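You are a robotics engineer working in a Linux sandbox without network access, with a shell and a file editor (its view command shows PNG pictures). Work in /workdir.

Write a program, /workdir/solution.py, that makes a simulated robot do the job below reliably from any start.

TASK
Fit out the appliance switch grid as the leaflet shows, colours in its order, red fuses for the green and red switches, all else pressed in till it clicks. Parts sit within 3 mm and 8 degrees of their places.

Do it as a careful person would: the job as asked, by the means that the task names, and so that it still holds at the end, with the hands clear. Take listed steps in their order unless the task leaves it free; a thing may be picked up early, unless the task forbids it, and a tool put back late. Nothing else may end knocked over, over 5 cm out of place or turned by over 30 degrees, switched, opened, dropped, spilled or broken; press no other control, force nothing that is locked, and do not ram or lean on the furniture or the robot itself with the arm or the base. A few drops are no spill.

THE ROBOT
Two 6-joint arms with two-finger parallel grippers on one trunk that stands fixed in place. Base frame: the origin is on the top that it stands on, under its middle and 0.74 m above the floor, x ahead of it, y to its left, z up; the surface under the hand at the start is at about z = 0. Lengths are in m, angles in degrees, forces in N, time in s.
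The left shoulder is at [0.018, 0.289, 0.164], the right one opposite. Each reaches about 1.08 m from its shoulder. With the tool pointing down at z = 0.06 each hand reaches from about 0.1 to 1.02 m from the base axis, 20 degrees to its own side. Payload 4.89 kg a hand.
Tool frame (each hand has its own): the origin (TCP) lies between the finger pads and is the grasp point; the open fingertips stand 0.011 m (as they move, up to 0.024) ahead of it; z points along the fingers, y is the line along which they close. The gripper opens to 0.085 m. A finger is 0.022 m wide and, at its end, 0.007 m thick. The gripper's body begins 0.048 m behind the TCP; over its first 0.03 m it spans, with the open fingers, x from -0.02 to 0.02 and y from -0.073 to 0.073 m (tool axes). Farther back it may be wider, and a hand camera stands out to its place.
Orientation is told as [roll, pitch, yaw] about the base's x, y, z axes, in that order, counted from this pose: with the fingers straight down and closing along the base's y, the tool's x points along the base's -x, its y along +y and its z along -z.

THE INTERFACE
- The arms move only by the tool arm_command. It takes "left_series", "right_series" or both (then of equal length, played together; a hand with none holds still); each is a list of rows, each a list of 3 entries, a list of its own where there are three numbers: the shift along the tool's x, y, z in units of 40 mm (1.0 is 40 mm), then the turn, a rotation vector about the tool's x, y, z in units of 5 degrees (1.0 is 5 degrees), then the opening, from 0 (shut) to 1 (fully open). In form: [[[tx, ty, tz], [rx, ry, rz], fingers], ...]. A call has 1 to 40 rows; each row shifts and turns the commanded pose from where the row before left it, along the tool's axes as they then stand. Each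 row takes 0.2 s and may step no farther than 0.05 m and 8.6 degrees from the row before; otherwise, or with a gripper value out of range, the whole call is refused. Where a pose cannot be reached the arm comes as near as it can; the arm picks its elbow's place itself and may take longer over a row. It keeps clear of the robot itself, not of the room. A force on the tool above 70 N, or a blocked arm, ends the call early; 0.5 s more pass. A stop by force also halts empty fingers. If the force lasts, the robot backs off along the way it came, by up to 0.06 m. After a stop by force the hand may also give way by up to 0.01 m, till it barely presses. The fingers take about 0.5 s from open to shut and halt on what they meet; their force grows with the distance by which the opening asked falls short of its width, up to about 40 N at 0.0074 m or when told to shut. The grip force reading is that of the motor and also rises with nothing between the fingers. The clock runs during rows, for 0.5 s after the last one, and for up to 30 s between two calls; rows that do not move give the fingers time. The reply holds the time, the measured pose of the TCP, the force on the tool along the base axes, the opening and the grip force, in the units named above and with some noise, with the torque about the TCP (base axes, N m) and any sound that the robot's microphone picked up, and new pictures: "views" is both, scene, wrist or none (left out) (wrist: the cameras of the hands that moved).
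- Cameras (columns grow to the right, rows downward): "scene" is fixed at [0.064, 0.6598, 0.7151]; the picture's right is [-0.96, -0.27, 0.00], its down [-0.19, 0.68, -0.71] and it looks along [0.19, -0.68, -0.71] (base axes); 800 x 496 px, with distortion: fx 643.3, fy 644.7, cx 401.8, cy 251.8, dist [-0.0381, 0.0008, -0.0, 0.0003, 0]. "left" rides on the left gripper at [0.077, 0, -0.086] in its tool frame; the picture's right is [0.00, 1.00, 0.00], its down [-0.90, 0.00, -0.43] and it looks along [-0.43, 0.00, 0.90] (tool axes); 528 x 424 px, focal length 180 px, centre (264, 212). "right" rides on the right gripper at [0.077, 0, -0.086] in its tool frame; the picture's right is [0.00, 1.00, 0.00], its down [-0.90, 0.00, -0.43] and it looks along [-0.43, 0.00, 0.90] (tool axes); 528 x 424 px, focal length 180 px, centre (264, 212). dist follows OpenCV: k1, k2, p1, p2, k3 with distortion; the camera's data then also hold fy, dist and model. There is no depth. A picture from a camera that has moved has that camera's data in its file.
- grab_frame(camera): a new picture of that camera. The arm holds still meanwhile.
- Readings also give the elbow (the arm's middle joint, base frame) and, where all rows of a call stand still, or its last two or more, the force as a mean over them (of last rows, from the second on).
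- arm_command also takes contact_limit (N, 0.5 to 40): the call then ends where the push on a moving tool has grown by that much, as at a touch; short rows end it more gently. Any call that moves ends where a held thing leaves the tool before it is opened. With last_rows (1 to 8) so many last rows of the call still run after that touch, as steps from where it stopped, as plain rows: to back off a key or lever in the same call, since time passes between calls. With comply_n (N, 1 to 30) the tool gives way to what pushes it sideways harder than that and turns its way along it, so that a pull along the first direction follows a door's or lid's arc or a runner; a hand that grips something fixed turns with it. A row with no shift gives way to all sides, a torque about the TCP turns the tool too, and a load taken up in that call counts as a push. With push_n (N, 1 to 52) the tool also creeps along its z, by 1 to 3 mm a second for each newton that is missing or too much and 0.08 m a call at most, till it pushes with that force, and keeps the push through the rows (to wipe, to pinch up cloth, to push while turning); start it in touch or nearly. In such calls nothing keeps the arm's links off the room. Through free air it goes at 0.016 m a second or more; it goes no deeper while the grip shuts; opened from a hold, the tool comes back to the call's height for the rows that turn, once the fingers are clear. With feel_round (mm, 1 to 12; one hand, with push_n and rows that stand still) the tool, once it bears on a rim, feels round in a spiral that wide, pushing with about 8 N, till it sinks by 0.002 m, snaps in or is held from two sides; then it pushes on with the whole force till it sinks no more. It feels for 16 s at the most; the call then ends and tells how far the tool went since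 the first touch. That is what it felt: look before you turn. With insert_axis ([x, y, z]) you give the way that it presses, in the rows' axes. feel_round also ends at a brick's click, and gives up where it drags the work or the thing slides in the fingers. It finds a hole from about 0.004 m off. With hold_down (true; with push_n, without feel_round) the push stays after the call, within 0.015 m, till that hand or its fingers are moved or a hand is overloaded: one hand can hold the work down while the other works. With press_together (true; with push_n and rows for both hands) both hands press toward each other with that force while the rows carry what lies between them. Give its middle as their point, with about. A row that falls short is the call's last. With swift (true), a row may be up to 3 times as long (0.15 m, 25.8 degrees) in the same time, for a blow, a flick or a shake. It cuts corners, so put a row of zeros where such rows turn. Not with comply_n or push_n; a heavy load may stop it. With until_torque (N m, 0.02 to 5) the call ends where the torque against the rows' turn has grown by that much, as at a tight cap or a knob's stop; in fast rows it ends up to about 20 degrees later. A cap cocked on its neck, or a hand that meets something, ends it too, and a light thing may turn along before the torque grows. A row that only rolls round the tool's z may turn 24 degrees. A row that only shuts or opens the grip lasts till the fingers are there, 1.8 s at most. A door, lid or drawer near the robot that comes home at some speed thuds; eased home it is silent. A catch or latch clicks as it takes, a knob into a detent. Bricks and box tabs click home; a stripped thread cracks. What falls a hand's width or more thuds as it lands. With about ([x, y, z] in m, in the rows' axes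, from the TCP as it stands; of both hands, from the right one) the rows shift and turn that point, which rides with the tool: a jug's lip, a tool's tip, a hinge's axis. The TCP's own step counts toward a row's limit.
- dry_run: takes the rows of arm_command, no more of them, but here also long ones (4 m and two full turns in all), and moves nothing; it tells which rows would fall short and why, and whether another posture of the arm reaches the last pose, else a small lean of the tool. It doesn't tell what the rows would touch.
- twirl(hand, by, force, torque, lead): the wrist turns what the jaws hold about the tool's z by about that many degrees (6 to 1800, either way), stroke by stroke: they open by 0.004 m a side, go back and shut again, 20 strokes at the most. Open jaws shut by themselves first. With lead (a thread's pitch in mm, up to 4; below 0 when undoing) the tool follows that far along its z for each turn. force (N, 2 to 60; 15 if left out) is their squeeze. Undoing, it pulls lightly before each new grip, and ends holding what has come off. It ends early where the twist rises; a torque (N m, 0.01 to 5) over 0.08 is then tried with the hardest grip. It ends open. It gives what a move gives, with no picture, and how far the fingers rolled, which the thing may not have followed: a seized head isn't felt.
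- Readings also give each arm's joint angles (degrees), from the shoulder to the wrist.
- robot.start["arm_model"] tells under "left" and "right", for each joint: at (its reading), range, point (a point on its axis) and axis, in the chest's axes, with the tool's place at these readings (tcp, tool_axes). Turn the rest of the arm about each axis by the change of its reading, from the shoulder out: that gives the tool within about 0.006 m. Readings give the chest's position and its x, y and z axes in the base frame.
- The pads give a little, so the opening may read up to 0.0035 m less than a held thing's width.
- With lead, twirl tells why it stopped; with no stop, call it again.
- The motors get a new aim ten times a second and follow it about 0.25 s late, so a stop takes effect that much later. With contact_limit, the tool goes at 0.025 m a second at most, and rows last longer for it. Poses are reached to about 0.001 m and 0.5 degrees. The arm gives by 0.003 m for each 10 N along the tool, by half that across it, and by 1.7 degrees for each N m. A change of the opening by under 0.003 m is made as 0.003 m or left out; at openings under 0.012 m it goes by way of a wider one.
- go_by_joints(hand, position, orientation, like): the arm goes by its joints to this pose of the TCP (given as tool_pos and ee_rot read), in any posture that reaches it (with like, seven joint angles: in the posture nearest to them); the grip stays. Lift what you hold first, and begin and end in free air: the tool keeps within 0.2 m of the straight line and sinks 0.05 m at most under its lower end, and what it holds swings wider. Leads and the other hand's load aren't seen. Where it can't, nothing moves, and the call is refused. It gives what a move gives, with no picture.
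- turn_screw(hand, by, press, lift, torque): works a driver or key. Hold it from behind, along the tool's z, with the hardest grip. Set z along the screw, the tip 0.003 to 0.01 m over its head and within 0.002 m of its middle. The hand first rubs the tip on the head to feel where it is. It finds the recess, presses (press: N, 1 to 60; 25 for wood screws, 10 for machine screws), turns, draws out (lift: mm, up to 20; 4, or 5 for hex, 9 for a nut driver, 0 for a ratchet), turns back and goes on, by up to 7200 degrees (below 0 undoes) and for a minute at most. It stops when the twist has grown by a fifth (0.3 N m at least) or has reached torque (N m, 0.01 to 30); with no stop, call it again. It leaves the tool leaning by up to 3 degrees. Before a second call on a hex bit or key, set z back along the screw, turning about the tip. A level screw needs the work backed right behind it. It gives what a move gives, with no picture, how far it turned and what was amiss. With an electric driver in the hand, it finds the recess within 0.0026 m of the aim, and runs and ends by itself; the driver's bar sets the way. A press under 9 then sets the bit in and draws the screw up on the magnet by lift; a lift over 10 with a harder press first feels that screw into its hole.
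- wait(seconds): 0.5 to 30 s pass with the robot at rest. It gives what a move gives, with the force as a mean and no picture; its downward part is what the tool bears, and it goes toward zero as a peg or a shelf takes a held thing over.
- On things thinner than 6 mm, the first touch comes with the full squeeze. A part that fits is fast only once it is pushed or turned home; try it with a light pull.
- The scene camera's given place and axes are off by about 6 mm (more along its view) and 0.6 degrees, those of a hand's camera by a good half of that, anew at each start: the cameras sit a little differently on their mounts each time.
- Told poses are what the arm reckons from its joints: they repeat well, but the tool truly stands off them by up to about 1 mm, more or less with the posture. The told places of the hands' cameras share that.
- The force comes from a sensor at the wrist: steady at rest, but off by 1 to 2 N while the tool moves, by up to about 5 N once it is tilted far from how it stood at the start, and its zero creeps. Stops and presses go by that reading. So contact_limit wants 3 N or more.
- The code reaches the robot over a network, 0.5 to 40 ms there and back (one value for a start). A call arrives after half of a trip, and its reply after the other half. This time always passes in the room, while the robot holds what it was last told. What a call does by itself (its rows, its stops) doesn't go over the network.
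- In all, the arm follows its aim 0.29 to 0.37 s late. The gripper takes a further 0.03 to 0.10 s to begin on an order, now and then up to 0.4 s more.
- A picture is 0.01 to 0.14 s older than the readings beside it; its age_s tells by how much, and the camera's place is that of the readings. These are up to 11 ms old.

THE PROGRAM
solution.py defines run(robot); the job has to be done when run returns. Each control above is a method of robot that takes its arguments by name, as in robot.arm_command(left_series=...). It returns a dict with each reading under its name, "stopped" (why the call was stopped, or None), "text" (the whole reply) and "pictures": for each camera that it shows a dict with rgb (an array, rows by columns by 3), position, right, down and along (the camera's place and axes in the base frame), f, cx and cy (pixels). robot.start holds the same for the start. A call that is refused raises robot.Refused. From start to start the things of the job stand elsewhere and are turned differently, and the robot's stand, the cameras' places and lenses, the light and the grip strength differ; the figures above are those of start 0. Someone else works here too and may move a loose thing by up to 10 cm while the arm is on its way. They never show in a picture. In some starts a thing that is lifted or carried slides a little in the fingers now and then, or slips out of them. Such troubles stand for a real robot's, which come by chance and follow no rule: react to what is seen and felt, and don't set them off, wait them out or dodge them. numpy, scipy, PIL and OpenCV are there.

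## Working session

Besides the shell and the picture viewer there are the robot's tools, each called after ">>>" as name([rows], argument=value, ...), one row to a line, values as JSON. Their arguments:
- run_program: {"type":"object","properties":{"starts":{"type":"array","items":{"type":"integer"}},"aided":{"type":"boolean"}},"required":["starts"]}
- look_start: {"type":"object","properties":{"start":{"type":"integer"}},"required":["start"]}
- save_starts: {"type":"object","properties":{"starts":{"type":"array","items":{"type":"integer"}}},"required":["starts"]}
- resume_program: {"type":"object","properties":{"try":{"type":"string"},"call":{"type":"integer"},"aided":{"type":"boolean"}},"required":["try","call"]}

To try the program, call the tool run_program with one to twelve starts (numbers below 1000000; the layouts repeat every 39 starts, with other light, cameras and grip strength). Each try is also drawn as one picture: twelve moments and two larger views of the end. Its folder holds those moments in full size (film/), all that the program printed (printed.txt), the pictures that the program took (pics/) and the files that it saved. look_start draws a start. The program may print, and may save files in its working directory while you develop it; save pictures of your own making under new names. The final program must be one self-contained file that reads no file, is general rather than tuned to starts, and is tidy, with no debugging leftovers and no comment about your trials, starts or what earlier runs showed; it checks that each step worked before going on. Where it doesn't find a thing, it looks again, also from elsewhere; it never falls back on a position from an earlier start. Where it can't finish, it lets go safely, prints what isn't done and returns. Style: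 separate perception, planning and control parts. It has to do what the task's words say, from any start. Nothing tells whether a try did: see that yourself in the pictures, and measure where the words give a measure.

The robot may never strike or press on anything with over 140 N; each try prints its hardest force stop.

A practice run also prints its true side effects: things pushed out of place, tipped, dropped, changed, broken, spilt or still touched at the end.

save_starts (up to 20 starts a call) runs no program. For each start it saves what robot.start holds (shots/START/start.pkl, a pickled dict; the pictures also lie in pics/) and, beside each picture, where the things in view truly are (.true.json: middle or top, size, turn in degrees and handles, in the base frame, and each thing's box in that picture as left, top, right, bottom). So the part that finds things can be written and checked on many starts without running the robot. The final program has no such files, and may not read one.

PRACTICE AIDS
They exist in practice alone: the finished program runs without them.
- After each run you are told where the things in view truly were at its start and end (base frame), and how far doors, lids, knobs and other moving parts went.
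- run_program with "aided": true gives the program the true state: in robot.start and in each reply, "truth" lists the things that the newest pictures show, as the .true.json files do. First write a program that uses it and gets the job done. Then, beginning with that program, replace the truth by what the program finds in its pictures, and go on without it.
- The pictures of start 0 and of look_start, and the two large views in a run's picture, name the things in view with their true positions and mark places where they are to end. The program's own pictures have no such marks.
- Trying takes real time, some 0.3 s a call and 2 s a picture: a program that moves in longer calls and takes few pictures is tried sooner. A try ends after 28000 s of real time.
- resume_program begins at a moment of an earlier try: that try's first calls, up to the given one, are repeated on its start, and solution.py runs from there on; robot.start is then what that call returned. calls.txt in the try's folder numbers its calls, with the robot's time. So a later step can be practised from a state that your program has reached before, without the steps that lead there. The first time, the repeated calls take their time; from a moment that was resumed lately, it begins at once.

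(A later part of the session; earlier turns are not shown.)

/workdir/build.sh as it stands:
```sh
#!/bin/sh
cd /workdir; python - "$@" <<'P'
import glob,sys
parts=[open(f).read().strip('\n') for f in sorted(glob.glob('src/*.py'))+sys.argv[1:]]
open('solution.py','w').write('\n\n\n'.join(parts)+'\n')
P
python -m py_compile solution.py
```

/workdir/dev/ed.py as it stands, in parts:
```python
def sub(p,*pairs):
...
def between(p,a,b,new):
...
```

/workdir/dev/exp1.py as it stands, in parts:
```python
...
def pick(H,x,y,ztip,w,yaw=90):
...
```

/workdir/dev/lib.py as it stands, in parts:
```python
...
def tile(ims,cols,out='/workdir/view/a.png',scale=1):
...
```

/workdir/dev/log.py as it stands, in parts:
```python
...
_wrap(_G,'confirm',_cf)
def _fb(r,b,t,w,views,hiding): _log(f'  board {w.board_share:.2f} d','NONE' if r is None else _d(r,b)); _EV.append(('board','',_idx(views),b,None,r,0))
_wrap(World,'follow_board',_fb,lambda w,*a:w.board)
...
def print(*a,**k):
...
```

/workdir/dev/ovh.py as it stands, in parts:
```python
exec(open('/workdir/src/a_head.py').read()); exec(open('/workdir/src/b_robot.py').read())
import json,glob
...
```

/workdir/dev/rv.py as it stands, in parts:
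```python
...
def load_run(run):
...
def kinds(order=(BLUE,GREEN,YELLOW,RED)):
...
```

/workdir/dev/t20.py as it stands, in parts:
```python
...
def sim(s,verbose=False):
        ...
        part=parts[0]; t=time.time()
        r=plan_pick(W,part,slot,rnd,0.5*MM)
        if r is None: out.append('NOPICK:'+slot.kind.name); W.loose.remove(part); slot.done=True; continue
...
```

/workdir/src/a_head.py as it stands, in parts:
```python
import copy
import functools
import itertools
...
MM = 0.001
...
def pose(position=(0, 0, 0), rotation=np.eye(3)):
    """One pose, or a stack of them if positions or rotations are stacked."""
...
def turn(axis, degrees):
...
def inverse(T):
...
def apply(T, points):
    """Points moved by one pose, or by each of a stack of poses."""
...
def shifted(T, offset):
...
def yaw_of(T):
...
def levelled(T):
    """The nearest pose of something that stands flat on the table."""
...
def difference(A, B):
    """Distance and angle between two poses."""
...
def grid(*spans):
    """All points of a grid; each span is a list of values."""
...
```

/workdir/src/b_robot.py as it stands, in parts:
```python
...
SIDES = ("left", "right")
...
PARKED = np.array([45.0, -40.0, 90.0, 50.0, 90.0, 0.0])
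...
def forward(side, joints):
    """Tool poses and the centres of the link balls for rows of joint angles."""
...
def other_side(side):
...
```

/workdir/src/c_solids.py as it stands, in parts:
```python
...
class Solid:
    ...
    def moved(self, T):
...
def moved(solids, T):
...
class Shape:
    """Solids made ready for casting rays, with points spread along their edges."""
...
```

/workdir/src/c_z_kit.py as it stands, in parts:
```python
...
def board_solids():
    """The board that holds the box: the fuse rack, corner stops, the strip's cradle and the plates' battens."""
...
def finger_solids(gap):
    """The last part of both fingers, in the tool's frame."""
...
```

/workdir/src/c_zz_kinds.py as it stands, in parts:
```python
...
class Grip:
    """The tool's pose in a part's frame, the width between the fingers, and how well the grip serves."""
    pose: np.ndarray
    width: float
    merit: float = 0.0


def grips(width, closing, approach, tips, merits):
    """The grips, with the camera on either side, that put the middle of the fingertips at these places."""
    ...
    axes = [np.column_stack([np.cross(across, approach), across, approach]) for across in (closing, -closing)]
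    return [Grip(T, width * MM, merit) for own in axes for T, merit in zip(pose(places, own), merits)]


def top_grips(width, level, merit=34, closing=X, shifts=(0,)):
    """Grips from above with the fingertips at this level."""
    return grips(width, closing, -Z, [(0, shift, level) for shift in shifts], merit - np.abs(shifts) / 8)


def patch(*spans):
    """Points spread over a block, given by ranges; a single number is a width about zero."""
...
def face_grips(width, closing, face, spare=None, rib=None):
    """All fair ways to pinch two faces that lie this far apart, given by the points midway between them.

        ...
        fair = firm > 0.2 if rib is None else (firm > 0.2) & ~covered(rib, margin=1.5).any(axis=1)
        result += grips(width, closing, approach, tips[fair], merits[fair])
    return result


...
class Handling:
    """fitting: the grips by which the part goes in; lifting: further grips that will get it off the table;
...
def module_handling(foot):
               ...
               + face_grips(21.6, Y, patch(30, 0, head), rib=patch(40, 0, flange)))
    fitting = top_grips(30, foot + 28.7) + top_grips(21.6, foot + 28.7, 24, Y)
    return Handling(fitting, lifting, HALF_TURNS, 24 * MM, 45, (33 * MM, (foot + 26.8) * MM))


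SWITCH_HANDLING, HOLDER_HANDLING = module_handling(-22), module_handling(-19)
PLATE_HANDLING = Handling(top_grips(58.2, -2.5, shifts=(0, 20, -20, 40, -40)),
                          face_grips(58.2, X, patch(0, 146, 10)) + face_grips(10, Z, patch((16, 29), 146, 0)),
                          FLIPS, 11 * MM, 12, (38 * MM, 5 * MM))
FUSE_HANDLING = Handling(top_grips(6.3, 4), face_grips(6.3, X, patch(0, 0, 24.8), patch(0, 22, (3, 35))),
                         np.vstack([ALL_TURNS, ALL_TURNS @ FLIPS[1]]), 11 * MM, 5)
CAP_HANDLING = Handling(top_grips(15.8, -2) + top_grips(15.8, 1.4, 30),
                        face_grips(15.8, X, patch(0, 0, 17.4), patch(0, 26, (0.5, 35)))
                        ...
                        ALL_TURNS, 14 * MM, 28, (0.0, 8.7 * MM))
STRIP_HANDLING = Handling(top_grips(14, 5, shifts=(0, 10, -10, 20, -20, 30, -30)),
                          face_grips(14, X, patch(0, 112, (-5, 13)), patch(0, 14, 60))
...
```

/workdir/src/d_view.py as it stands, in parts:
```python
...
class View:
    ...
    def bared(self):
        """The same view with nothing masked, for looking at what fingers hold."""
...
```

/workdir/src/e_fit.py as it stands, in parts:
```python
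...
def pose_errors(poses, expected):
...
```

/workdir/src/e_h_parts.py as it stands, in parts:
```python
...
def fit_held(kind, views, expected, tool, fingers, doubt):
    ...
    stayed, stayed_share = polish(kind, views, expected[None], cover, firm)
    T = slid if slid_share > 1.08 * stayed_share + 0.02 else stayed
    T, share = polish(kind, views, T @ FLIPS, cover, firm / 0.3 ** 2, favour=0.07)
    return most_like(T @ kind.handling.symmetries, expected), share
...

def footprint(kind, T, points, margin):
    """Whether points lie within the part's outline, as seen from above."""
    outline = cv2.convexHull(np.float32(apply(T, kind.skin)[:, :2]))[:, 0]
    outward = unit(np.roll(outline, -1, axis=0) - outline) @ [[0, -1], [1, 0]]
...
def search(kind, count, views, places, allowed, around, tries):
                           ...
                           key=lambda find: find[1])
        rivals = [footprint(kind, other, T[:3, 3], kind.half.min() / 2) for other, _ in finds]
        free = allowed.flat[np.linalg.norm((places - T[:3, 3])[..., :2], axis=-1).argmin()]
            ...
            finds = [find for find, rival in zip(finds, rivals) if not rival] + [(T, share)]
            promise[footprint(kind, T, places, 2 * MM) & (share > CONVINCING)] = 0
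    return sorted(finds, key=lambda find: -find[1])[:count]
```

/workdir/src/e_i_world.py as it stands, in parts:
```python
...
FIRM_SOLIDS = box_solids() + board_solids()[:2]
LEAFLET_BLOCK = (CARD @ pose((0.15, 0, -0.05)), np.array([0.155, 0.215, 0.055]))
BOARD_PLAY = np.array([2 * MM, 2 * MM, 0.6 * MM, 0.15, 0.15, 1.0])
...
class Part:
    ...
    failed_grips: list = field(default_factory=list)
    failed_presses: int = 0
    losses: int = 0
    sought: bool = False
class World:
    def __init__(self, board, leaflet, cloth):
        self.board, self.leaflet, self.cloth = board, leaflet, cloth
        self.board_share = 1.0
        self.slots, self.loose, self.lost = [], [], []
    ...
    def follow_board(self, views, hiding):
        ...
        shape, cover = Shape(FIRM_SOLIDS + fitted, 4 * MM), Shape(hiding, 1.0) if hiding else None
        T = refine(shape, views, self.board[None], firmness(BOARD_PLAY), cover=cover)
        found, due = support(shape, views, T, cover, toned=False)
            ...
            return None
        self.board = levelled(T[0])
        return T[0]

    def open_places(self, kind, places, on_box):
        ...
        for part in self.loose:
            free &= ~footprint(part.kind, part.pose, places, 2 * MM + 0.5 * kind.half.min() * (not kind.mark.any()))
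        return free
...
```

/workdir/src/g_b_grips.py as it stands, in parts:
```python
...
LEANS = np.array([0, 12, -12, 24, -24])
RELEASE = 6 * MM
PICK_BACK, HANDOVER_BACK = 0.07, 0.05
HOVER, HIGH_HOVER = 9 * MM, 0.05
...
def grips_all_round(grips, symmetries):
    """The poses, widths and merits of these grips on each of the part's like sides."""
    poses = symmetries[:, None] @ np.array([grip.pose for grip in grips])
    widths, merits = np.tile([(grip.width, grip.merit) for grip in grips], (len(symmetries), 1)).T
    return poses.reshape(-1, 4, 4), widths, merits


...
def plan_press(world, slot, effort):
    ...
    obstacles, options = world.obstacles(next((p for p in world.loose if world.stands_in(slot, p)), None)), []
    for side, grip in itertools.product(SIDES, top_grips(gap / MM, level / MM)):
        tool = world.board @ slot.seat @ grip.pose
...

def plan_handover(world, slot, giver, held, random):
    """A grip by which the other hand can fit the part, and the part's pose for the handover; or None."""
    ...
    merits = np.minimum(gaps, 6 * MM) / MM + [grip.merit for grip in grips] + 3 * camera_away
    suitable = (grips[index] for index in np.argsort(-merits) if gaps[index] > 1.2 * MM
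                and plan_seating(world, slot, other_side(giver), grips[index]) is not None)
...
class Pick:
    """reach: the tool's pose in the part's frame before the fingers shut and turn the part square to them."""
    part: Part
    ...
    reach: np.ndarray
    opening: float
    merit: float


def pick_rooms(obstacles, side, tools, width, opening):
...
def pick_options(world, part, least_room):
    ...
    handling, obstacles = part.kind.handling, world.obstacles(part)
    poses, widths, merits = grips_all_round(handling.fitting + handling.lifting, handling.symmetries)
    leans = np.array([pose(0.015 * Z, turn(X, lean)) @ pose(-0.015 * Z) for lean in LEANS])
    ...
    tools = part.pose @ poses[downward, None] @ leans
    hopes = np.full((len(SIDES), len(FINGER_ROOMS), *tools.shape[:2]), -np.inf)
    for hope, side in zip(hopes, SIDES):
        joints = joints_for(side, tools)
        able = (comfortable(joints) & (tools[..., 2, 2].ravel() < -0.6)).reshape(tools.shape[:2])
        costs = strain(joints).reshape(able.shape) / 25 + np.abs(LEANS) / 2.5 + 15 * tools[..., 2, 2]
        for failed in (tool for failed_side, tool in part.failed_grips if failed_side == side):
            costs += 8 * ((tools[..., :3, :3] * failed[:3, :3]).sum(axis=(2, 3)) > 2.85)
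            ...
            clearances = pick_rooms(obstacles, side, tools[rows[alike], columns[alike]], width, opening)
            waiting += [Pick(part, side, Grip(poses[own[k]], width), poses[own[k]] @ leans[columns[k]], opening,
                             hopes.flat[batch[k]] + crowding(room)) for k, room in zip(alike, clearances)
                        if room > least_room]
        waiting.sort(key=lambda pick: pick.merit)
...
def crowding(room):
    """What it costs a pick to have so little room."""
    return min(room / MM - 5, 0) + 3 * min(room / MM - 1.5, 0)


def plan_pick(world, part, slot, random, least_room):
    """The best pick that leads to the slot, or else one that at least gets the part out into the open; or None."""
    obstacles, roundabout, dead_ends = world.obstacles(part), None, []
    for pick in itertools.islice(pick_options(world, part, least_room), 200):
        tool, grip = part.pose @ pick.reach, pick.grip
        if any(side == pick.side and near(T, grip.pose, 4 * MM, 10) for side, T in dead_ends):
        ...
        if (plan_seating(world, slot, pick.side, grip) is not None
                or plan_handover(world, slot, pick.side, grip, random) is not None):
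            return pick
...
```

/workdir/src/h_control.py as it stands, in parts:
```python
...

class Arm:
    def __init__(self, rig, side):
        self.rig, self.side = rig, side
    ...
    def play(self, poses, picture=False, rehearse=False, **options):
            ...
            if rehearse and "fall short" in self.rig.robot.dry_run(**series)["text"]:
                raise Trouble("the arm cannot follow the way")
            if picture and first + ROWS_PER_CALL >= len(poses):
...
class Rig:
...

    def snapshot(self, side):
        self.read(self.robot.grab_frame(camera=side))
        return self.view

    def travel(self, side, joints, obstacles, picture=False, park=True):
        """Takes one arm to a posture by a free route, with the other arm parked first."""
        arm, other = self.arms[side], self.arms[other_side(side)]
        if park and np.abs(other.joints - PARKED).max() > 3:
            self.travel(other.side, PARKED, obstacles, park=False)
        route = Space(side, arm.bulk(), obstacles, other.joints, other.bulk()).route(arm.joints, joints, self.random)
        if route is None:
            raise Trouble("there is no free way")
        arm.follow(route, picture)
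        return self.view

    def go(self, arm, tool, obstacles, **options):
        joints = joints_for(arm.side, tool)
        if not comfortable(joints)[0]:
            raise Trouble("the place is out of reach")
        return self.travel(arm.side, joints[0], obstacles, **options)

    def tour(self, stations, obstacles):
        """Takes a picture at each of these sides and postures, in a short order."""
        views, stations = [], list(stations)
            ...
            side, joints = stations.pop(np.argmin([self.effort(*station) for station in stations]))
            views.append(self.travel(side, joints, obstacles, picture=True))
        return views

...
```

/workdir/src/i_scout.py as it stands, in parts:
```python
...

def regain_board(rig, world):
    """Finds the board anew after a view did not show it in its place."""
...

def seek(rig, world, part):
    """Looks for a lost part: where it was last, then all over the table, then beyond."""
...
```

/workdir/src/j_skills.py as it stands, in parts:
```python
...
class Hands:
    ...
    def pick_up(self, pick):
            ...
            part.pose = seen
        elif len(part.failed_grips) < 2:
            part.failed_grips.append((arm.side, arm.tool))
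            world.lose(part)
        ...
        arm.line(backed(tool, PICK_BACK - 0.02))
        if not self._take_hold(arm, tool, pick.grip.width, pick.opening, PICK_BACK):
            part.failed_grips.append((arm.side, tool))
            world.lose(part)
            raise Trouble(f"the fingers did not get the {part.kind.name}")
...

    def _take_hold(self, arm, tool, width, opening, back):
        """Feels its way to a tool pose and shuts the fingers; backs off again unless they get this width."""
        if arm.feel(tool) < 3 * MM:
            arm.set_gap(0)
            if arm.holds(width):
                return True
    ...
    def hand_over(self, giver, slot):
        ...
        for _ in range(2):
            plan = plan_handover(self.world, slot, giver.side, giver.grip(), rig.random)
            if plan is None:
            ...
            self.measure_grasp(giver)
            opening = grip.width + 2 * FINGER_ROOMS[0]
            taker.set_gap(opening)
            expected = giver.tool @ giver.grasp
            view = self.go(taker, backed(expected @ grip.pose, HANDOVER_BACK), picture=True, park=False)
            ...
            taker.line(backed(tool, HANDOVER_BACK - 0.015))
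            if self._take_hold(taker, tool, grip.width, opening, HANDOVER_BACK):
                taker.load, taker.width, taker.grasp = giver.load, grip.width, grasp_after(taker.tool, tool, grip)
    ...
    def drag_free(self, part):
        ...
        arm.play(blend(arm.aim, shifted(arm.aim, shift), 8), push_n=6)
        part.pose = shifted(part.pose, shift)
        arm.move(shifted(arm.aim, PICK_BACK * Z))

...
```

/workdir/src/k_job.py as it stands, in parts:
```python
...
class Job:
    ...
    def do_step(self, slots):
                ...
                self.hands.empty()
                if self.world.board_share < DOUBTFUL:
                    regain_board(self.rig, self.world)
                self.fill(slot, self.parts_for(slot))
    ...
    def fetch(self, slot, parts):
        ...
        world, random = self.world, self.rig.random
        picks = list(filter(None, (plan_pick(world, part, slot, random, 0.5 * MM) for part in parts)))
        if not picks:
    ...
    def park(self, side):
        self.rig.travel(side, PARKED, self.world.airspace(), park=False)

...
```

View /workdir/view/a.png

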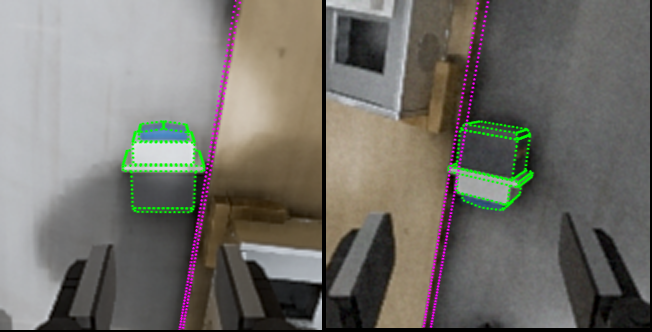

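```bash
cd /workdir/dev; cat > t30.py <<'E'
from rv import *
def trial(kind,views,expected,tool,fingers,doubt):
    views, cover, axes = [view.bared() for view in views], Shape(fingers, 1.0), tool[:3, :3]
    firm, slack, slides = firmness(doubt, axes), firmness(doubt + SLIDING, axes), np.arange(-10, 11, 1.5) * MM
    offsets = grid(slides, [0.0], slides).reshape(-1, 3)
    rotations = np.array([turn(axes[:, 1], angle) @ expected[:3, :3] for angle in range(-32, 33, 8)])
    places = expected[:3, 3] + offsets @ axes.T
    scores = sweep(kind.shape, views, rotations, places, 1.0)
    scores -= np.abs(scores).max() * 10 * np.linalg.norm(offsets, axis=1)
    turns = np.argsort(-scores.max(axis=1))[:4]
    starts = np.vstack([expected[None], pose(places[scores[turns].argmax(axis=1)], rotations[turns])])
    slid, a = polish(kind, views, starts, cover, slack, expected, favour=0.03)
    stayed, b = polish(kind, views, expected[None], cover, firm)
    f,d=support(kind.shape,views,np.array([stayed,slid]),cover)
    return slid,stayed,a,b,f,d
for run in sys.argv[1:]:
    V,D=load_run(run); K=kinds(read_order(V[:60],[e for e in D['events'] if e[0]=='update'][0][6]['leaflet']))
    for e in D['events']:
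        if e[0]!='held': continue
        v=V[e[2][-1]]; tool=e[4]; side=min(SIDES,key=lambda s:np.linalg.norm(forward(s,v.log['joints'][s])[0][0][:3,3]-tool[:3,3]))
        slid,st,a,b,f,d=trial(K[e[1]],[v],e[3],tool,moved(finger_solids(v.log['gaps'][side]),tool),HELD if side==v.side else HELD_BY_OTHER)
        if a>1.08*b+0.02 or b<0.28:
            x=pose_errors(slid,e[3]); print(run[-2:],e[2],e[1],'own' if side==v.side else 'other',f'stay {b:.2f} slid {a:.2f}',f.round(),d.round(),(x[:3]@tool[:3,:3]*1000).round(1),np.degrees(x[3:]@tool[:3,:3]).round(0))
E
python t30.py 019_start93 019_start92 019_start79; grep -A14 'HANDOVER from right' ../runs/019_start93/log.txt | tail -n 22 | cut -c1-180
```

```text
93 [69] yellow switch own stay 0.33 slid 0.38 [123. 160.] [367. 410.] [-5.1 -0.3 -1.7] [-0. 32. -0.]
93 [86] red switch own stay 0.28 slid 0.33 [116. 154.] [407. 456.] [ 2.4 -0.1  1. ] [-0.  8.  0.]
93 [123] fuse holder own stay 0.51 slid 0.57 [177. 177.] [336. 299.] [-0.3 -0.7  0.8] [-0.  2. -0.]
93 [189] brown fuse own stay 0.34 slid 0.40 [18. 22.] [67. 66.] [-0.6  0.1 -0.5] [ 0. -1. -0.]
93 [194] red fuse own stay 0.32 slid 0.40 [17. 22.] [66. 67.] [-0.4  0.2  0.1] [-0. -2. -0.]
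93 [211] red fuse own stay 0.38 slid 0.46 [19. 23.] [61. 59.] [-0.1  0.   0.2] [ 0.  3. -0.]
93 [212] red fuse own stay 0.42 slid 0.56 [20. 29.] [59. 60.] [0.5 0.1 0.8] [ 0.  4. -0.]
93 [228] fuse cap own stay 0.31 slid 0.37 [24. 29.] [68. 69.] [-0.7 -0.2  1.1] [-0. -1. -0.]
93 [232] fuse cap own stay 0.31 slid 0.37 [23. 28.] [65. 65.] [-0.2 -0.   1.1] [-0. -2. -0.]
93 [236] fuse cap own stay 0.51 slid 0.59 [58. 68.] [104. 104.] [-1.   0.4  0.9] [-0.  2.  0.]
93 [252] fuse cap own stay 0.46 slid 0.56 [37. 45.] [70. 70.] [-0.8  0.2  1.7] [ 0. -1. -0.]
92 [47] blue switch own stay 0.45 slid 0.59 [191. 243.] [414. 403.] [-0.7  0.2  0.4] [ 0. -1.  0.]
92 [64] red switch own stay 0.46 slid 0.54 [189. 227.] [405. 402.] [-0.7 -0.1  0.9] [-0. -2.  0.]
92 [89] fuse holder own stay 0.32 slid 0.47 [136. 195.] [420. 404.] [-0.9  0.1  1. ] [-0. -6.  0.]
79 [93] yellow switch own stay 0.34 slid 0.39 [126. 155.] [355. 379.] [-1.8  0.4  0.4] [0. 2. 0.]
79 [96] yellow switch own stay 0.43 slid 0.48 [177. 202.] [403. 399.] [-0.7  0.3  1.3] [ 0. -1.  0.]
79 [100] red switch own stay 0.28 slid 0.30 [103. 112.] [357. 358.] [-1.2 -0.2  0.2] [ 0. -0. -0.]
[743 1438s 1718r p236]   feel left -0.1 0.5 7.9 0.0 -0.2 0.0 F 1 2 0
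[769 1480s 1758r p247] update 11 views [ 0.26 -0.32] [ 0.52 -0.06] 1s lost [] new [('fuse cap', '391.3 -191.3 20.0 -125.7 4.2 -125.8')]
[769 1480s 1759r p247] PICK fuse cap right at 391.3 -191.3 20.0 -125.7 4.2 -125.8 w 15.8 open 29.8 merit 35 tilt 3
[774 1494s 1769r p248]   confirm fuse cap 0.57 d 0.2 0.8 -0.0 0.0 0.0 0.4
[776 1498s 1773r p248]   feel left 0.4 -0.5 0.2 -0.1 -0.1 0.1 F 0 1 -1
[777 1500s 1774r p248]   shut 14.7 F 0 1 0
[778 1502s 1778r p249]   fit_held fuse cap 0.35 d -0.3 0.0 -0.1 0.0 0.0 0.0
[778 1502s 1778r p249] HANDOVER from right
[780 1506s 1784r p250]   fit_held fuse cap 0.45 d 0.1 -0.2 0.1 0.0 -0.0 -0.0
[783 1511s 1790r p251]   fit_held fuse cap 0.39 d 0.2 -0.1 0.5 -0.0 -0.0 0.0
[785 1515s 1795r p251]   feel left 0.1 0.4 -0.4 -0.1 -0.0 0.1 F 0 2 -1
[786 1516s 1797r p251]   shut 16.0 F 0 2 -0
[788 1518s 1800r p251] INSERT fuse cap left 48.0 -42.0 71.0  grasp -0.6 0.0 26.7 0.0 180.0 0.0
[792 1525s 1810r p252]   fit_held fuse cap 0.50 d -0.8 0.2 1.7 0.0 -0.6 -0.0
[793 1527s 1812r p253]   fit_held fuse cap 0.32 d -0.1 0.1 -0.0 0.0 0.0 -0.0
[793 1527s 1812r p253]   board 0.74 d 0.3 0.1 0.8 0.1 0.2 -0.0
[795 1531s 1820r p253]   feel left 0.1 -0.6 1.2 -0.0 0.3 0.3 F 1 -2 4
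[796 1532s 1824r p253]    text: heard: snap
[797 1534s 1828r p253]   push 28  went -0.3 0.1 -1.2 -0.1 -0.1 -0.0 F -0 -0 4 z 98.9 99.0
[799 1536s 1831r p254]   clicked True
[799 1536s 1831r p254]   board 0.75 d -0.0 0.1 0.8 0.0 0.2 -0.0
[799 1536s 1831r p254]   confirm fuse cap 0.54 d 0.0 -0.0 -0.8 -0.0 -0.2 0.0
```

```bash
cd /workdir; cat dev/ed.py; python - <<'E'
import sys; sys.path.insert(0,'dev')
from ed import *
sub('src/c_zz_kinds.py',
('''    """The tool's pose in a part's frame, the width between the fingers, and how well the grip serves."""
    pose: np.ndarray
    width: float
    merit: float = 0.0
''','''    """The tool's pose in a part's frame, the width between the fingers, how far they reach down the faces that
    they pinch, and how well the grip serves."""
    pose: np.ndarray
    width: float
    depth: float = 0.0
    merit: float = 0.0
'''),
('def grips(width, closing, approach, tips, merits):','def grips(width, closing, approach, tips, depths, merits):'),
('''    return [Grip(T, width * MM, merit) for own in axes for T, merit in zip(pose(places, own), merits)]
''','''    return [Grip(T, width * MM, depth * MM, merit) for own in axes
            for T, depth, merit in zip(pose(places, own), depths, merits)]
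'''),
('''def top_grips(width, level, merit=34, closing=X, shifts=(0,)):
    """Grips from above with the fingertips at this level."""
    return grips(width, closing, -Z, [(0, shift, level) for shift in shifts], merit - np.abs(shifts) / 8)
''','''def top_grips(width, top, depth, merit=34, closing=X, shifts=(0,)):
    """Grips from above with the fingertips this deep under the top."""
    tips = [(0, shift, top - depth) for shift in shifts]
    return grips(width, closing, -Z, tips, [depth] * len(tips), merit - np.abs(shifts) / 8)
'''),
('''        result += grips(width, closing, approach, tips[fair], merits[fair])
''','''        depths = tips @ approach - np.where(covered(face, margin=-1.5), face @ approach, np.inf).min(axis=1)
        result += grips(width, closing, approach, tips[fair], depths[fair], merits[fair])
'''),
('top_grips(30, foot + 28.7) + top_grips(21.6, foot + 28.7, 24, Y)','top_grips(30, foot + 38, 9.3) + top_grips(21.6, foot + 38, 9.3, 24, Y)'),
('top_grips(58.2, -2.5, shifts','top_grips(58.2, 5, 7.5, shifts'),
('Handling(top_grips(6.3, 4), face_grips(6.3, X, patch(0, 0, 24.8), patch(0, 22, (3, 35))),','Handling(top_grips(6.3, 12.4, 8.4), face_grips(6.3, X, patch(0, 0, 24.8), patch(0, 22, (3, 35))),'),
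('top_grips(15.8, -2) + top_grips(15.8, 1.4, 30)','top_grips(15.8, 8.7, 10.7) + top_grips(15.8, 8.7, 7.3, 30)'),
('top_grips(14, 5, shifts','top_grips(14, 13, 8, shifts'))
sub('src/g_b_grips.py',
('''    """The poses, widths and merits of these grips on each of the part's like sides."""''','''    """The poses, widths, depths and merits of these grips on each of the part's like sides."""'''),
('''    widths, merits = np.tile([(grip.width, grip.merit) for grip in grips], (len(symmetries), 1)).T
    return poses.reshape(-1, 4, 4), widths, merits
''','''    figures = np.tile([(grip.width, grip.depth, grip.merit) for grip in grips], (len(symmetries), 1))
    return poses.reshape(-1, 4, 4), *figures.T
'''),
('top_grips(gap / MM, level / MM)','top_grips(gap / MM, level / MM, 0)'),
('def plan_handover(world, slot, giver, held, random):','def plan_handover(world, slot, giver, held, least_gap, random):'),
('if gaps[index] > 1.2 * MM','if gaps[index] > least_gap'),
('''    """reach: the tool's pose in the part's frame before the fingers shut and turn the part square to them."""''',
 '''    """reach: the tool's pose in the part's frame before the fingers shut and turn the part square to them;
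    leeway: by how much the fingers may stop short of it."""'''),
('''    opening: float
    merit: float
''','''    opening: float
    leeway: float
    merit: float
'''),
('poses, widths, merits = grips_all_round(handling.fitting + handling.lifting','poses, widths, depths, merits = grips_all_round(handling.fitting + handling.lifting'),
('''    hopes = np.full((len(SIDES)''','''    leeways = depths[downward, None] - np.outer(widths[downward] / 2, np.tan(np.radians(np.abs(LEANS)))) - LEAST_DEPTH
    hopes = np.full((len(SIDES)'''),
('''.ravel() < -0.6)).reshape(tools.shape[:2])
''','''.ravel() < -0.6)).reshape(tools.shape[:2])
        able &= (leeways > 0) | (LEANS == 0)
'''),
('''poses[own[k]] @ leans[columns[k]], opening,
                             hopes.flat[batch[k]] + crowding(room)) for k, room in zip(alike, clearances)
                        if room > least_room]''','''poses[own[k]] @ leans[columns[k]], opening,
                             leeways[rows[k], columns[k]], hopes.flat[batch[k]] + crowding(room))
                        for k, room in zip(alike, clearances) if room > least_room]'''),
('3 * min(room / MM - 1.5, 0)','3 * min(room / MM - 2.5, 0)'),
('''def plan_pick(world, part, slot, random, least_room):''','''def plan_pick(world, part, slot, random):'''),
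('''    obstacles, roundabout, dead_ends = world.obstacles(part), None, []
''','''    obstacles, roundabout, dead_ends = world.obstacles(part), None, []
    least_room = (0.5 + 1.2 * min(part.misses, 2)) * MM
'''),
('plan_handover(world, slot, pick.side, grip, random)','plan_handover(world, slot, pick.side, grip, 1.5 * MM, random)'),
('RELEASE = 6 * MM\n','LEAST_DEPTH = 6 * MM\nRELEASE = 6 * MM\n'))
sub('src/e_i_world.py',
('''    failed_presses: int = 0
''','''    misses: int = 0
    failed_presses: int = 0
'''),
('''        self.board = levelled(T[0])
        return T[0]
''','''        self.move_board(levelled(T[0]))
        return T[0]

    def move_board(self, T):
        """Notes the board's new pose, and that what lies on it has gone along."""
        for part in self.loose:
            if footprint(BOARD_CORNERS, self.board, part.pose[:3, 3], 0):
                part.pose = T @ inverse(self.board) @ part.pose
        self.board = T
'''),
('footprint(part.kind, part.pose, places','footprint(part.kind.skin, part.pose, places'),
('''LEAFLET_BLOCK =''','''BOARD_CORNERS = board_solids()[0].rims[0]
LEAFLET_BLOCK ='''))
sub('src/e_h_parts.py',
('''def footprint(kind, T, points, margin):
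    """Whether points lie within the part's outline, as seen from above."""
    outline = cv2.convexHull(np.float32(apply(T, kind.skin)[:, :2]))[:, 0]''','''def footprint(skin, T, points, margin):
    """Whether points lie within the outline of a thing with this skin, as seen from above."""
    outline = cv2.convexHull(np.float32(apply(T, skin)[:, :2]))[:, 0]'''),
('footprint(kind, other,','footprint(kind.skin, other,'),('footprint(kind, T, places','footprint(kind.skin, T, places'),
('''    T = slid if slid_share > 1.08 * stayed_share + 0.02 else stayed
''','''    T = slid if slid_share > (1.08 + 0.012 * difference(slid, expected)[1]) * stayed_share + 0.02 else stayed
'''))
sub('src/h_control.py',
('''    def snapshot(self, side):
        self.read(self.robot.grab_frame(camera=side))
        return self.view

''',''),
('''        if park and np.abs(other.joints - PARKED).max() > 3:
            self.travel(other.side, PARKED, obstacles, park=False)
        route = Space(side, arm.bulk(), obstacles, other.joints, other.bulk()).route(arm.joints, joints, self.random)
        if route is None:
            raise Trouble("there is no free way")
        arm.follow(route, picture)
        return self.view
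''','''        if park and np.abs(other.joints - PARKED).max() > 3:
            self.park(other.side, obstacles)
        route = Space(side, arm.bulk(), obstacles, other.joints, other.bulk()).route(arm.joints, joints, self.random)
        if route is None:
            raise NoWay("there is no free way")
        arm.follow(route, picture)
        return self.view

    def park(self, side, obstacles):
        """Parks an arm, and before it the other one if that is in its way."""
        try:
            self.travel(side, PARKED, obstacles, park=False)
        except NoWay:
            self.travel(other_side(side), PARKED, obstacles, park=False)
            self.travel(side, PARKED, obstacles, park=False)
'''),
('''class Arm:
''','''class NoWay(Trouble):
    """An arm cannot get to a place, and has not set out."""


class Arm:
'''),
('raise Trouble("the arm cannot follow the way")','raise NoWay("the arm cannot follow the way")'),
('raise Trouble("the place is out of reach")','raise NoWay("the place is out of reach")'),
('''"""An arm cannot get to a place, and has not set out."""''','''"""An arm cannot get to a place."""'''),
('''            views.append(self.travel(side, joints, obstacles, picture=True))
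''','''            with contextlib.suppress(NoWay):
                views.append(self.travel(side, joints, obstacles, picture=True))
'''),
('"""Takes a picture at each of these sides and postures, in a short order."""','"""Takes a picture at each of these sides and postures that can be reached, in a short order."""'))
sub('src/a_head.py',('import copy\n','import contextlib\nimport copy\n'))
between('src/i_scout.py','def regain_board','def seek','''def check_board(rig, world):
    """Looks whether the board is still in its place, and finds it anew if it is not."""
    views = []
    for reach in (0.04, NEARBY, 2 * NEARBY):
        views += look_over(rig, world, world.board[:2, 3] - reach, world.board[:2, 3] + reach, 3)
        if views and reach > 0.04:
            world.move_board(levelled(find_board(views)[0]))
        if views and world.follow_board(views, []) is not None and world.board_share > CLEARLY:
            return
    if world.board_share < DOUBTFUL:
        raise Trouble("the box is not to be seen")


''')
E
sed -n '/def check_board/,$p' src/i_scout.py; cat src/e_g_scene.py | sed -n 1,45p; grep -h ' board ' runs/019*/log.txt | awk '{print $6}' | sort | head -5
```

```text
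def sub(p,*pairs):
    p='/workdir/'+p; s=open(p).read()
    for a,b in pairs:
        assert s.count(a)==1,(p,a,s.count(a))
        s=s.replace(a,b)
    open(p,'w').write(s)
def between(p,a,b,new):
    p='/workdir/'+p; s=open(p).read(); i=s.index(a); j=s.index(b,i+1) if b else len(s); open(p,'w').write(s[:i]+new+s[j:])
def check_board(rig, world):
    """Looks whether the board is still in its place, and finds it anew if it is not."""
    views = []
    for reach in (0.04, NEARBY, 2 * NEARBY):
        views += look_over(rig, world, world.board[:2, 3] - reach, world.board[:2, 3] + reach, 3)
        if views and reach > 0.04:
            world.move_board(levelled(find_board(views)[0]))
        if views and world.follow_board(views, []) is not None and world.board_share > CLEARLY:
            return
    if world.board_share < DOUBTFUL:
        raise Trouble("the box is not to be seen")


def seek(rig, world, part):
    """Looks for a lost part: where it was last, then all over the table, then beyond."""
    areas = [world.region(), world.region(0.15)]
    if part.pose is not None and part.losses < 3:
        areas.insert(0, np.clip([part.pose[:2, 3] - NEARBY, part.pose[:2, 3] + NEARBY], *world.region(0.15)))
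    part.sought = True
    for low, high in areas:
        views = look_over(rig, world, low, high)
        if views:
            world.update(views, low, high, on_box=part.pose is not None)
        if part not in world.lost:
            return
# ----------------------------------------------------------------------------
# Perception: the board, the leaflet and whatever else lies on the table
# ----------------------------------------------------------------------------

VOXEL = 0.01
VOLUME = ((0.0, 0.8), (-0.9, 0.9), (0.0, 0.28))
HIGHEST_HEAP = 0.175
DRAWN_SWITCHES = (-116, -129, -141, -154)


def find_level(solids, views, xs, ys, yaws, spacing):
    """The best pose for a large thing that stands on the table, and the share of its edges that was found."""
    shape = Shape(solids, spacing)
    rotations, places = np.array([turn(Z, yaw) for yaw in yaws]), grid(xs, ys, [0.0]).reshape(-1, 3)
    scores = sweep(shape, views, rotations, places, 2.0).reshape(len(yaws), len(xs), len(ys))
    peaks = np.flatnonzero(scores == ndimage.maximum_filter(scores, 3))
    turns, spots = np.divmod(peaks[np.argsort(-scores.flat[peaks])[:6]], len(places))
    poses = refine(shape, views, pose(places[spots], rotations[turns]), firmness(LEVEL), reaches=(3, 2))
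    found, due = support(shape, views, poses, blur=1.0, toned=False)
    return levelled(poses[found.argmax()]), (found / (due + 1))[found.argmax()]


def find_board(views):
    solids = box_solids() + board_solids()[:2]
    return find_level(solids, views, np.arange(0.15, 0.45, 0.006), np.arange(-0.25, 0.25, 0.006),
                      range(-12, 13, 3), 25 * MM)


def find_leaflet(views, board):
    return find_level(leaflet_solids(), views, board[0, 3] + np.arange(0.17, 0.45, 0.006),
                      np.arange(-0.4, 0.4, 0.008), range(-20, 21, 2), 25 * MM)


def balance_white(views, leaflet):
    """Sets each camera's gains so that the leaflet's paper comes out neutral."""
    paper = apply(leaflet @ CARD, grid(np.arange(20, 280, 8), np.arange(-190, 190, 8), [0]).reshape(-1, 3) * MM)
    for lens in {view.side: view.lens for view in views}.values():
        colours = np.vstack([sample(view.rgb, view.project(paper[view.sees(paper)]))
                             for view in views if view.lens is lens]).astype(float)
        colours = colours[(colours.min(axis=1) > 60) & (colours.max(axis=1) < 250)]
        if len(colours):
            lens.gains = np.median(colours.mean(axis=1, keepdims=True) / colours, axis=0)
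    for view in views:
        view.layers.clear()

0.64
0.64
0.65
0.66
0.66
```

```bash
cd /workdir; python - <<'E'
import sys; sys.path.insert(0,'dev')
from ed import *
between('src/e_i_world.py','        T = refine(shape, views, self.board[None]','    def move_board','''        rotations = np.array([turn(Z, yaw_of(self.board) + yaw) for yaw in np.arange(-4.5, 5, 1.5)])
        places = self.board[:3, 3] + grid(*[np.arange(-21, 22, 3) * MM] * 2, [0.0]).reshape(-1, 3)
        turned, shifted_to = np.divmod(sweep(shape, views[:3], rotations, places, 1.5).argmax(), len(places))
        starts = np.array([self.board, pose(places[shifted_to], rotations[turned])])
        poses = refine(shape, views, starts, firmness(BOARD_PLAY), cover=cover)
        found, due = support(shape, views, poses, cover, toned=False)
        shares = found / (due + 50)
        best = np.argmax(shares + (0.05, 0))
        self.board_sure = shares[best] > CONVINCING
        if not self.board_sure:
            return None
        self.move_board(levelled(poses[best]))
        return poses[best]

''')
sub('src/e_i_world.py',('self.board_share = 1.0','self.board_sure = True'))
between('src/i_scout.py','def check_board','def seek','''def check_board(rig, world):
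    """Looks whether the board is still in its place, and finds it anew if it is not."""
    views = look_over(rig, world, world.board[:2, 3] - 0.04, world.board[:2, 3] + 0.04, 3)
    if views and world.follow_board(views, []) is not None:
        return
    views += rig.tour(overview_stations(np.zeros(3)), world.airspace())
    board, share = find_board(views)
    if share > DOUBTFUL:
        world.move_board(board)
    if world.follow_board(views, []) is None:
        raise Trouble("the box is not to be seen")


''')
sub('src/i_scout.py',('''    part.sought = True
''','''    part.sought = True
    check_board(rig, world)
'''))
sub('src/k_job.py',('''                if self.world.board_share < DOUBTFUL:
                    regain_board(self.rig, self.world)''','''                if not self.world.board_sure:
                    check_board(self.rig, self.world)'''),
('plan_pick(world, part, slot, random, 0.5 * MM)','plan_pick(world, part, slot, random)'),
('self.rig.travel(side, PARKED, self.world.airspace(), park=False)','self.rig.park(side, self.world.airspace())'))
sub('src/j_skills.py',
('        elif len(part.failed_grips) < 2:\n','        elif len(part.failed_grips) < 2 and part.kind.clarity == 1:\n'),
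('''        if not self._take_hold(arm, tool, pick.grip.width, pick.opening, PICK_BACK):
            part.failed_grips.append((arm.side, tool))
''','''        if not self._take_hold(arm, tool, pick.grip.width, pick.leeway, PICK_BACK):
            part.failed_grips.append((arm.side, tool))
            part.misses += 1
'''),
('''    def _take_hold(self, arm, tool, width, opening, back):
        """Feels its way to a tool pose and shuts the fingers; backs off again unless they get this width."""
        if arm.feel(tool) < 3 * MM:
            arm.set_gap(0)
''','''    def _take_hold(self, arm, tool, width, leeway, back):
        """Feels its way to a tool pose and shuts the fingers; backs off again unless they get this width."""
        opening, left = arm.opening, arm.feel(tool)
        if left < max(leeway, 3 * MM):
            if left > 1.5 * MM:
                arm.line(backed(arm.aim, 1.2 * MM))
            arm.set_gap(0)
'''),
('plan_handover(self.world, slot, giver.side, giver.grip(), rig.random)','plan_handover(self.world, slot, giver.side, giver.grip(), -0.5 * MM, rig.random)'),
('''            opening = grip.width + 2 * FINGER_ROOMS[0]
            taker.set_gap(opening)
''','''            taker.set_gap(grip.width + 2 * FINGER_ROOMS[0])
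'''),
('self._take_hold(taker, tool, grip.width, opening, HANDOVER_BACK)','self._take_hold(taker, tool, grip.width, 0, HANDOVER_BACK)'),
('''        part.pose = shifted(part.pose, shift)
''','''        part.pose, part.misses = shifted(part.pose, shift), 0
'''))
sub('dev/log.py',("f'  board {w.board_share:.2f} d'","'  board d'"))
E
grep -n "board_share\|regain" src/*.py dev/log.py; cat dev/t20.py; cd dev; sed -i 's/,0.5\*MM)/)/; s/, 0.5 \* MM)/)/' t20.py
```

```text
src/i_scout.py:17:        board, board_share = find_board(views)
src/i_scout.py:19:        if min(board_share, leaflet_share) > 0.33:
from t10 import *
def sim(s,verbose=False):
    W,V,order=make_world(s); rnd=np.random.default_rng(0); out=[]; T0=time.time()
    for slot in W.slots:
        parts=[p for p in W.loose if p.kind is slot.kind]
        if not parts: out.append('-'); slot.done=True; continue
        part=parts[0]; t=time.time()
        r=plan_pick(W,part,slot,rnd,0.5*MM)
        if r is None: out.append('NOPICK:'+slot.kind.name); W.loose.remove(part); slot.done=True; continue
        side,grip=r.side,r.grip; tool=part.pose@r.reach; room=pick_rooms(W.obstacles(part),side,tool[None],grip.width,r.opening)[0]; W.loose.remove(part); txt=f'{side[0]}{room*1000:.0f}'
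        tilt=np.degrees(np.arccos(-tool[2,2])); lean=difference(r.reach,grip.pose)[1]
        txt+=f'm{r.merit:.0f}'+(f't{tilt:.0f}' if tilt>8 else '')+(f'L{lean:.0f}' if lean>1 else '')
        if plan_seating(W,slot,side,grip) is None:
            h=plan_handover(W,slot,side,grip,rnd)
            txt+=('X' if plan_put_down(W,side,np.vstack([placed(inverse(grip.pose),part.kind.balls),hand_at(grip.width)])) is not None else 'XX') if h is None else f'>{hands_apart(grip,[h[0]])[0]*1000:.0f}'
        dt=time.time()-t
        if r.merit<44 or dt>3 or 'X' in txt or verbose: out.append(f'{slot.kind.name.split()[-1][:3]}:{txt}({dt:.0f}s)')
        slot.done=True
    print(s,' '.join(out),f'{time.time()-T0:.0f}s',flush=True)
if __name__=='__main__':
    for s in sys.argv[1:]: sim(int(s))
```

```bash
cd /workdir/dev; sed -i 's/plan_handover(W,slot,side,grip,rnd)/plan_handover(W,slot,side,grip,1.5*MM,rnd)/' t20.py; (python t20.py 78 79 92 93 94 & python t20.py 98 103 104 115; wait); cd ..; ./build.sh dev/log.py
```

```text
78 swi:r4m38>7(1s) swi:l5m36>7(1s) swi:r5m38>7(1s) hol:r6m37t13>7(1s) hol:l7m38>7(1s) hol:r7m37t20>7(1s) hol:r6m39>7(1s) str:l4m26>31(4s) 23s
98 swi:l7m33t11L12>7(2s) swi:r6m36>7(1s) swi:r5m38>7(1s) swi:r5m39>7(1s) hol:r6m38>7(1s) hol:r6m38>7(1s) hol:l4m35>7(1s) hol:l6m39>7(1s) cap:l3m9X(14s) 35s
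79 swi:r1m24t11>7(5s) swi:r7m38>7(1s) swi:r6m36t11>7(2s) swi:r5m37t19>7(1s) hol:l6m38>7(1s) - - cap:l5m23(4s) NOPICK:name strip 35s
103 swi:r5m36>7(1s) swi:r7m38>7(1s) swi:r6m38>7(1s) swi:l4m36>7(1s) hol:r5m38>7(1s) hol:r7m38>7(1s) hol:r6m32t12L12>7(1s) hol:r7m38>7(1s) cap:l4m33>2(1s) cap:l4m24(3s) 22s
92 swi:r4m34>7(2s) hol:l4m34t20>7(1s) hol:l6m39>7(1s) hol:l6m36>7(1s) hol:l7m39>7(1s) 19s
104 swi:r5m35t12>7(1s) swi:l5m36t12>7(1s) swi:r7m38>7(1s) hol:r7m38>7(1s) hol:r7m39>7(1s) hol:l5m39t19>7(1s) cap:l10m36>3(2s) cap:r5m24(4s) str:l4m31>12(2s) 23s
93 swi:r5m36>7(1s) swi:l5m39t21>7(1s) swi:r6m38>7(1s) swi:r5m39>7(1s) hol:l4m33t47>7(2s) hol:r7m38>7(1s) hol:l7m38>7(1s) hol:r7m39>7(1s) cap:r6m35>2(1s) 21s
115 swi:l6m39>7(1s) swi:l6m38>7(1s) hol:l7m38>7(1s) hol:r7m38>7(1s) hol:l6m39>7(1s) cap:r11m37>3(2s) str:r5m35>8(1s) 19s
94 swi:l7m39>7(1s) swi:r7m38>7(1s) hol:r6m38>7(1s) hol:r6m38>7(1s) cap:l11m36>3(2s) cap:r3m11X(11s) cap:l2m43(1s) 30s
```

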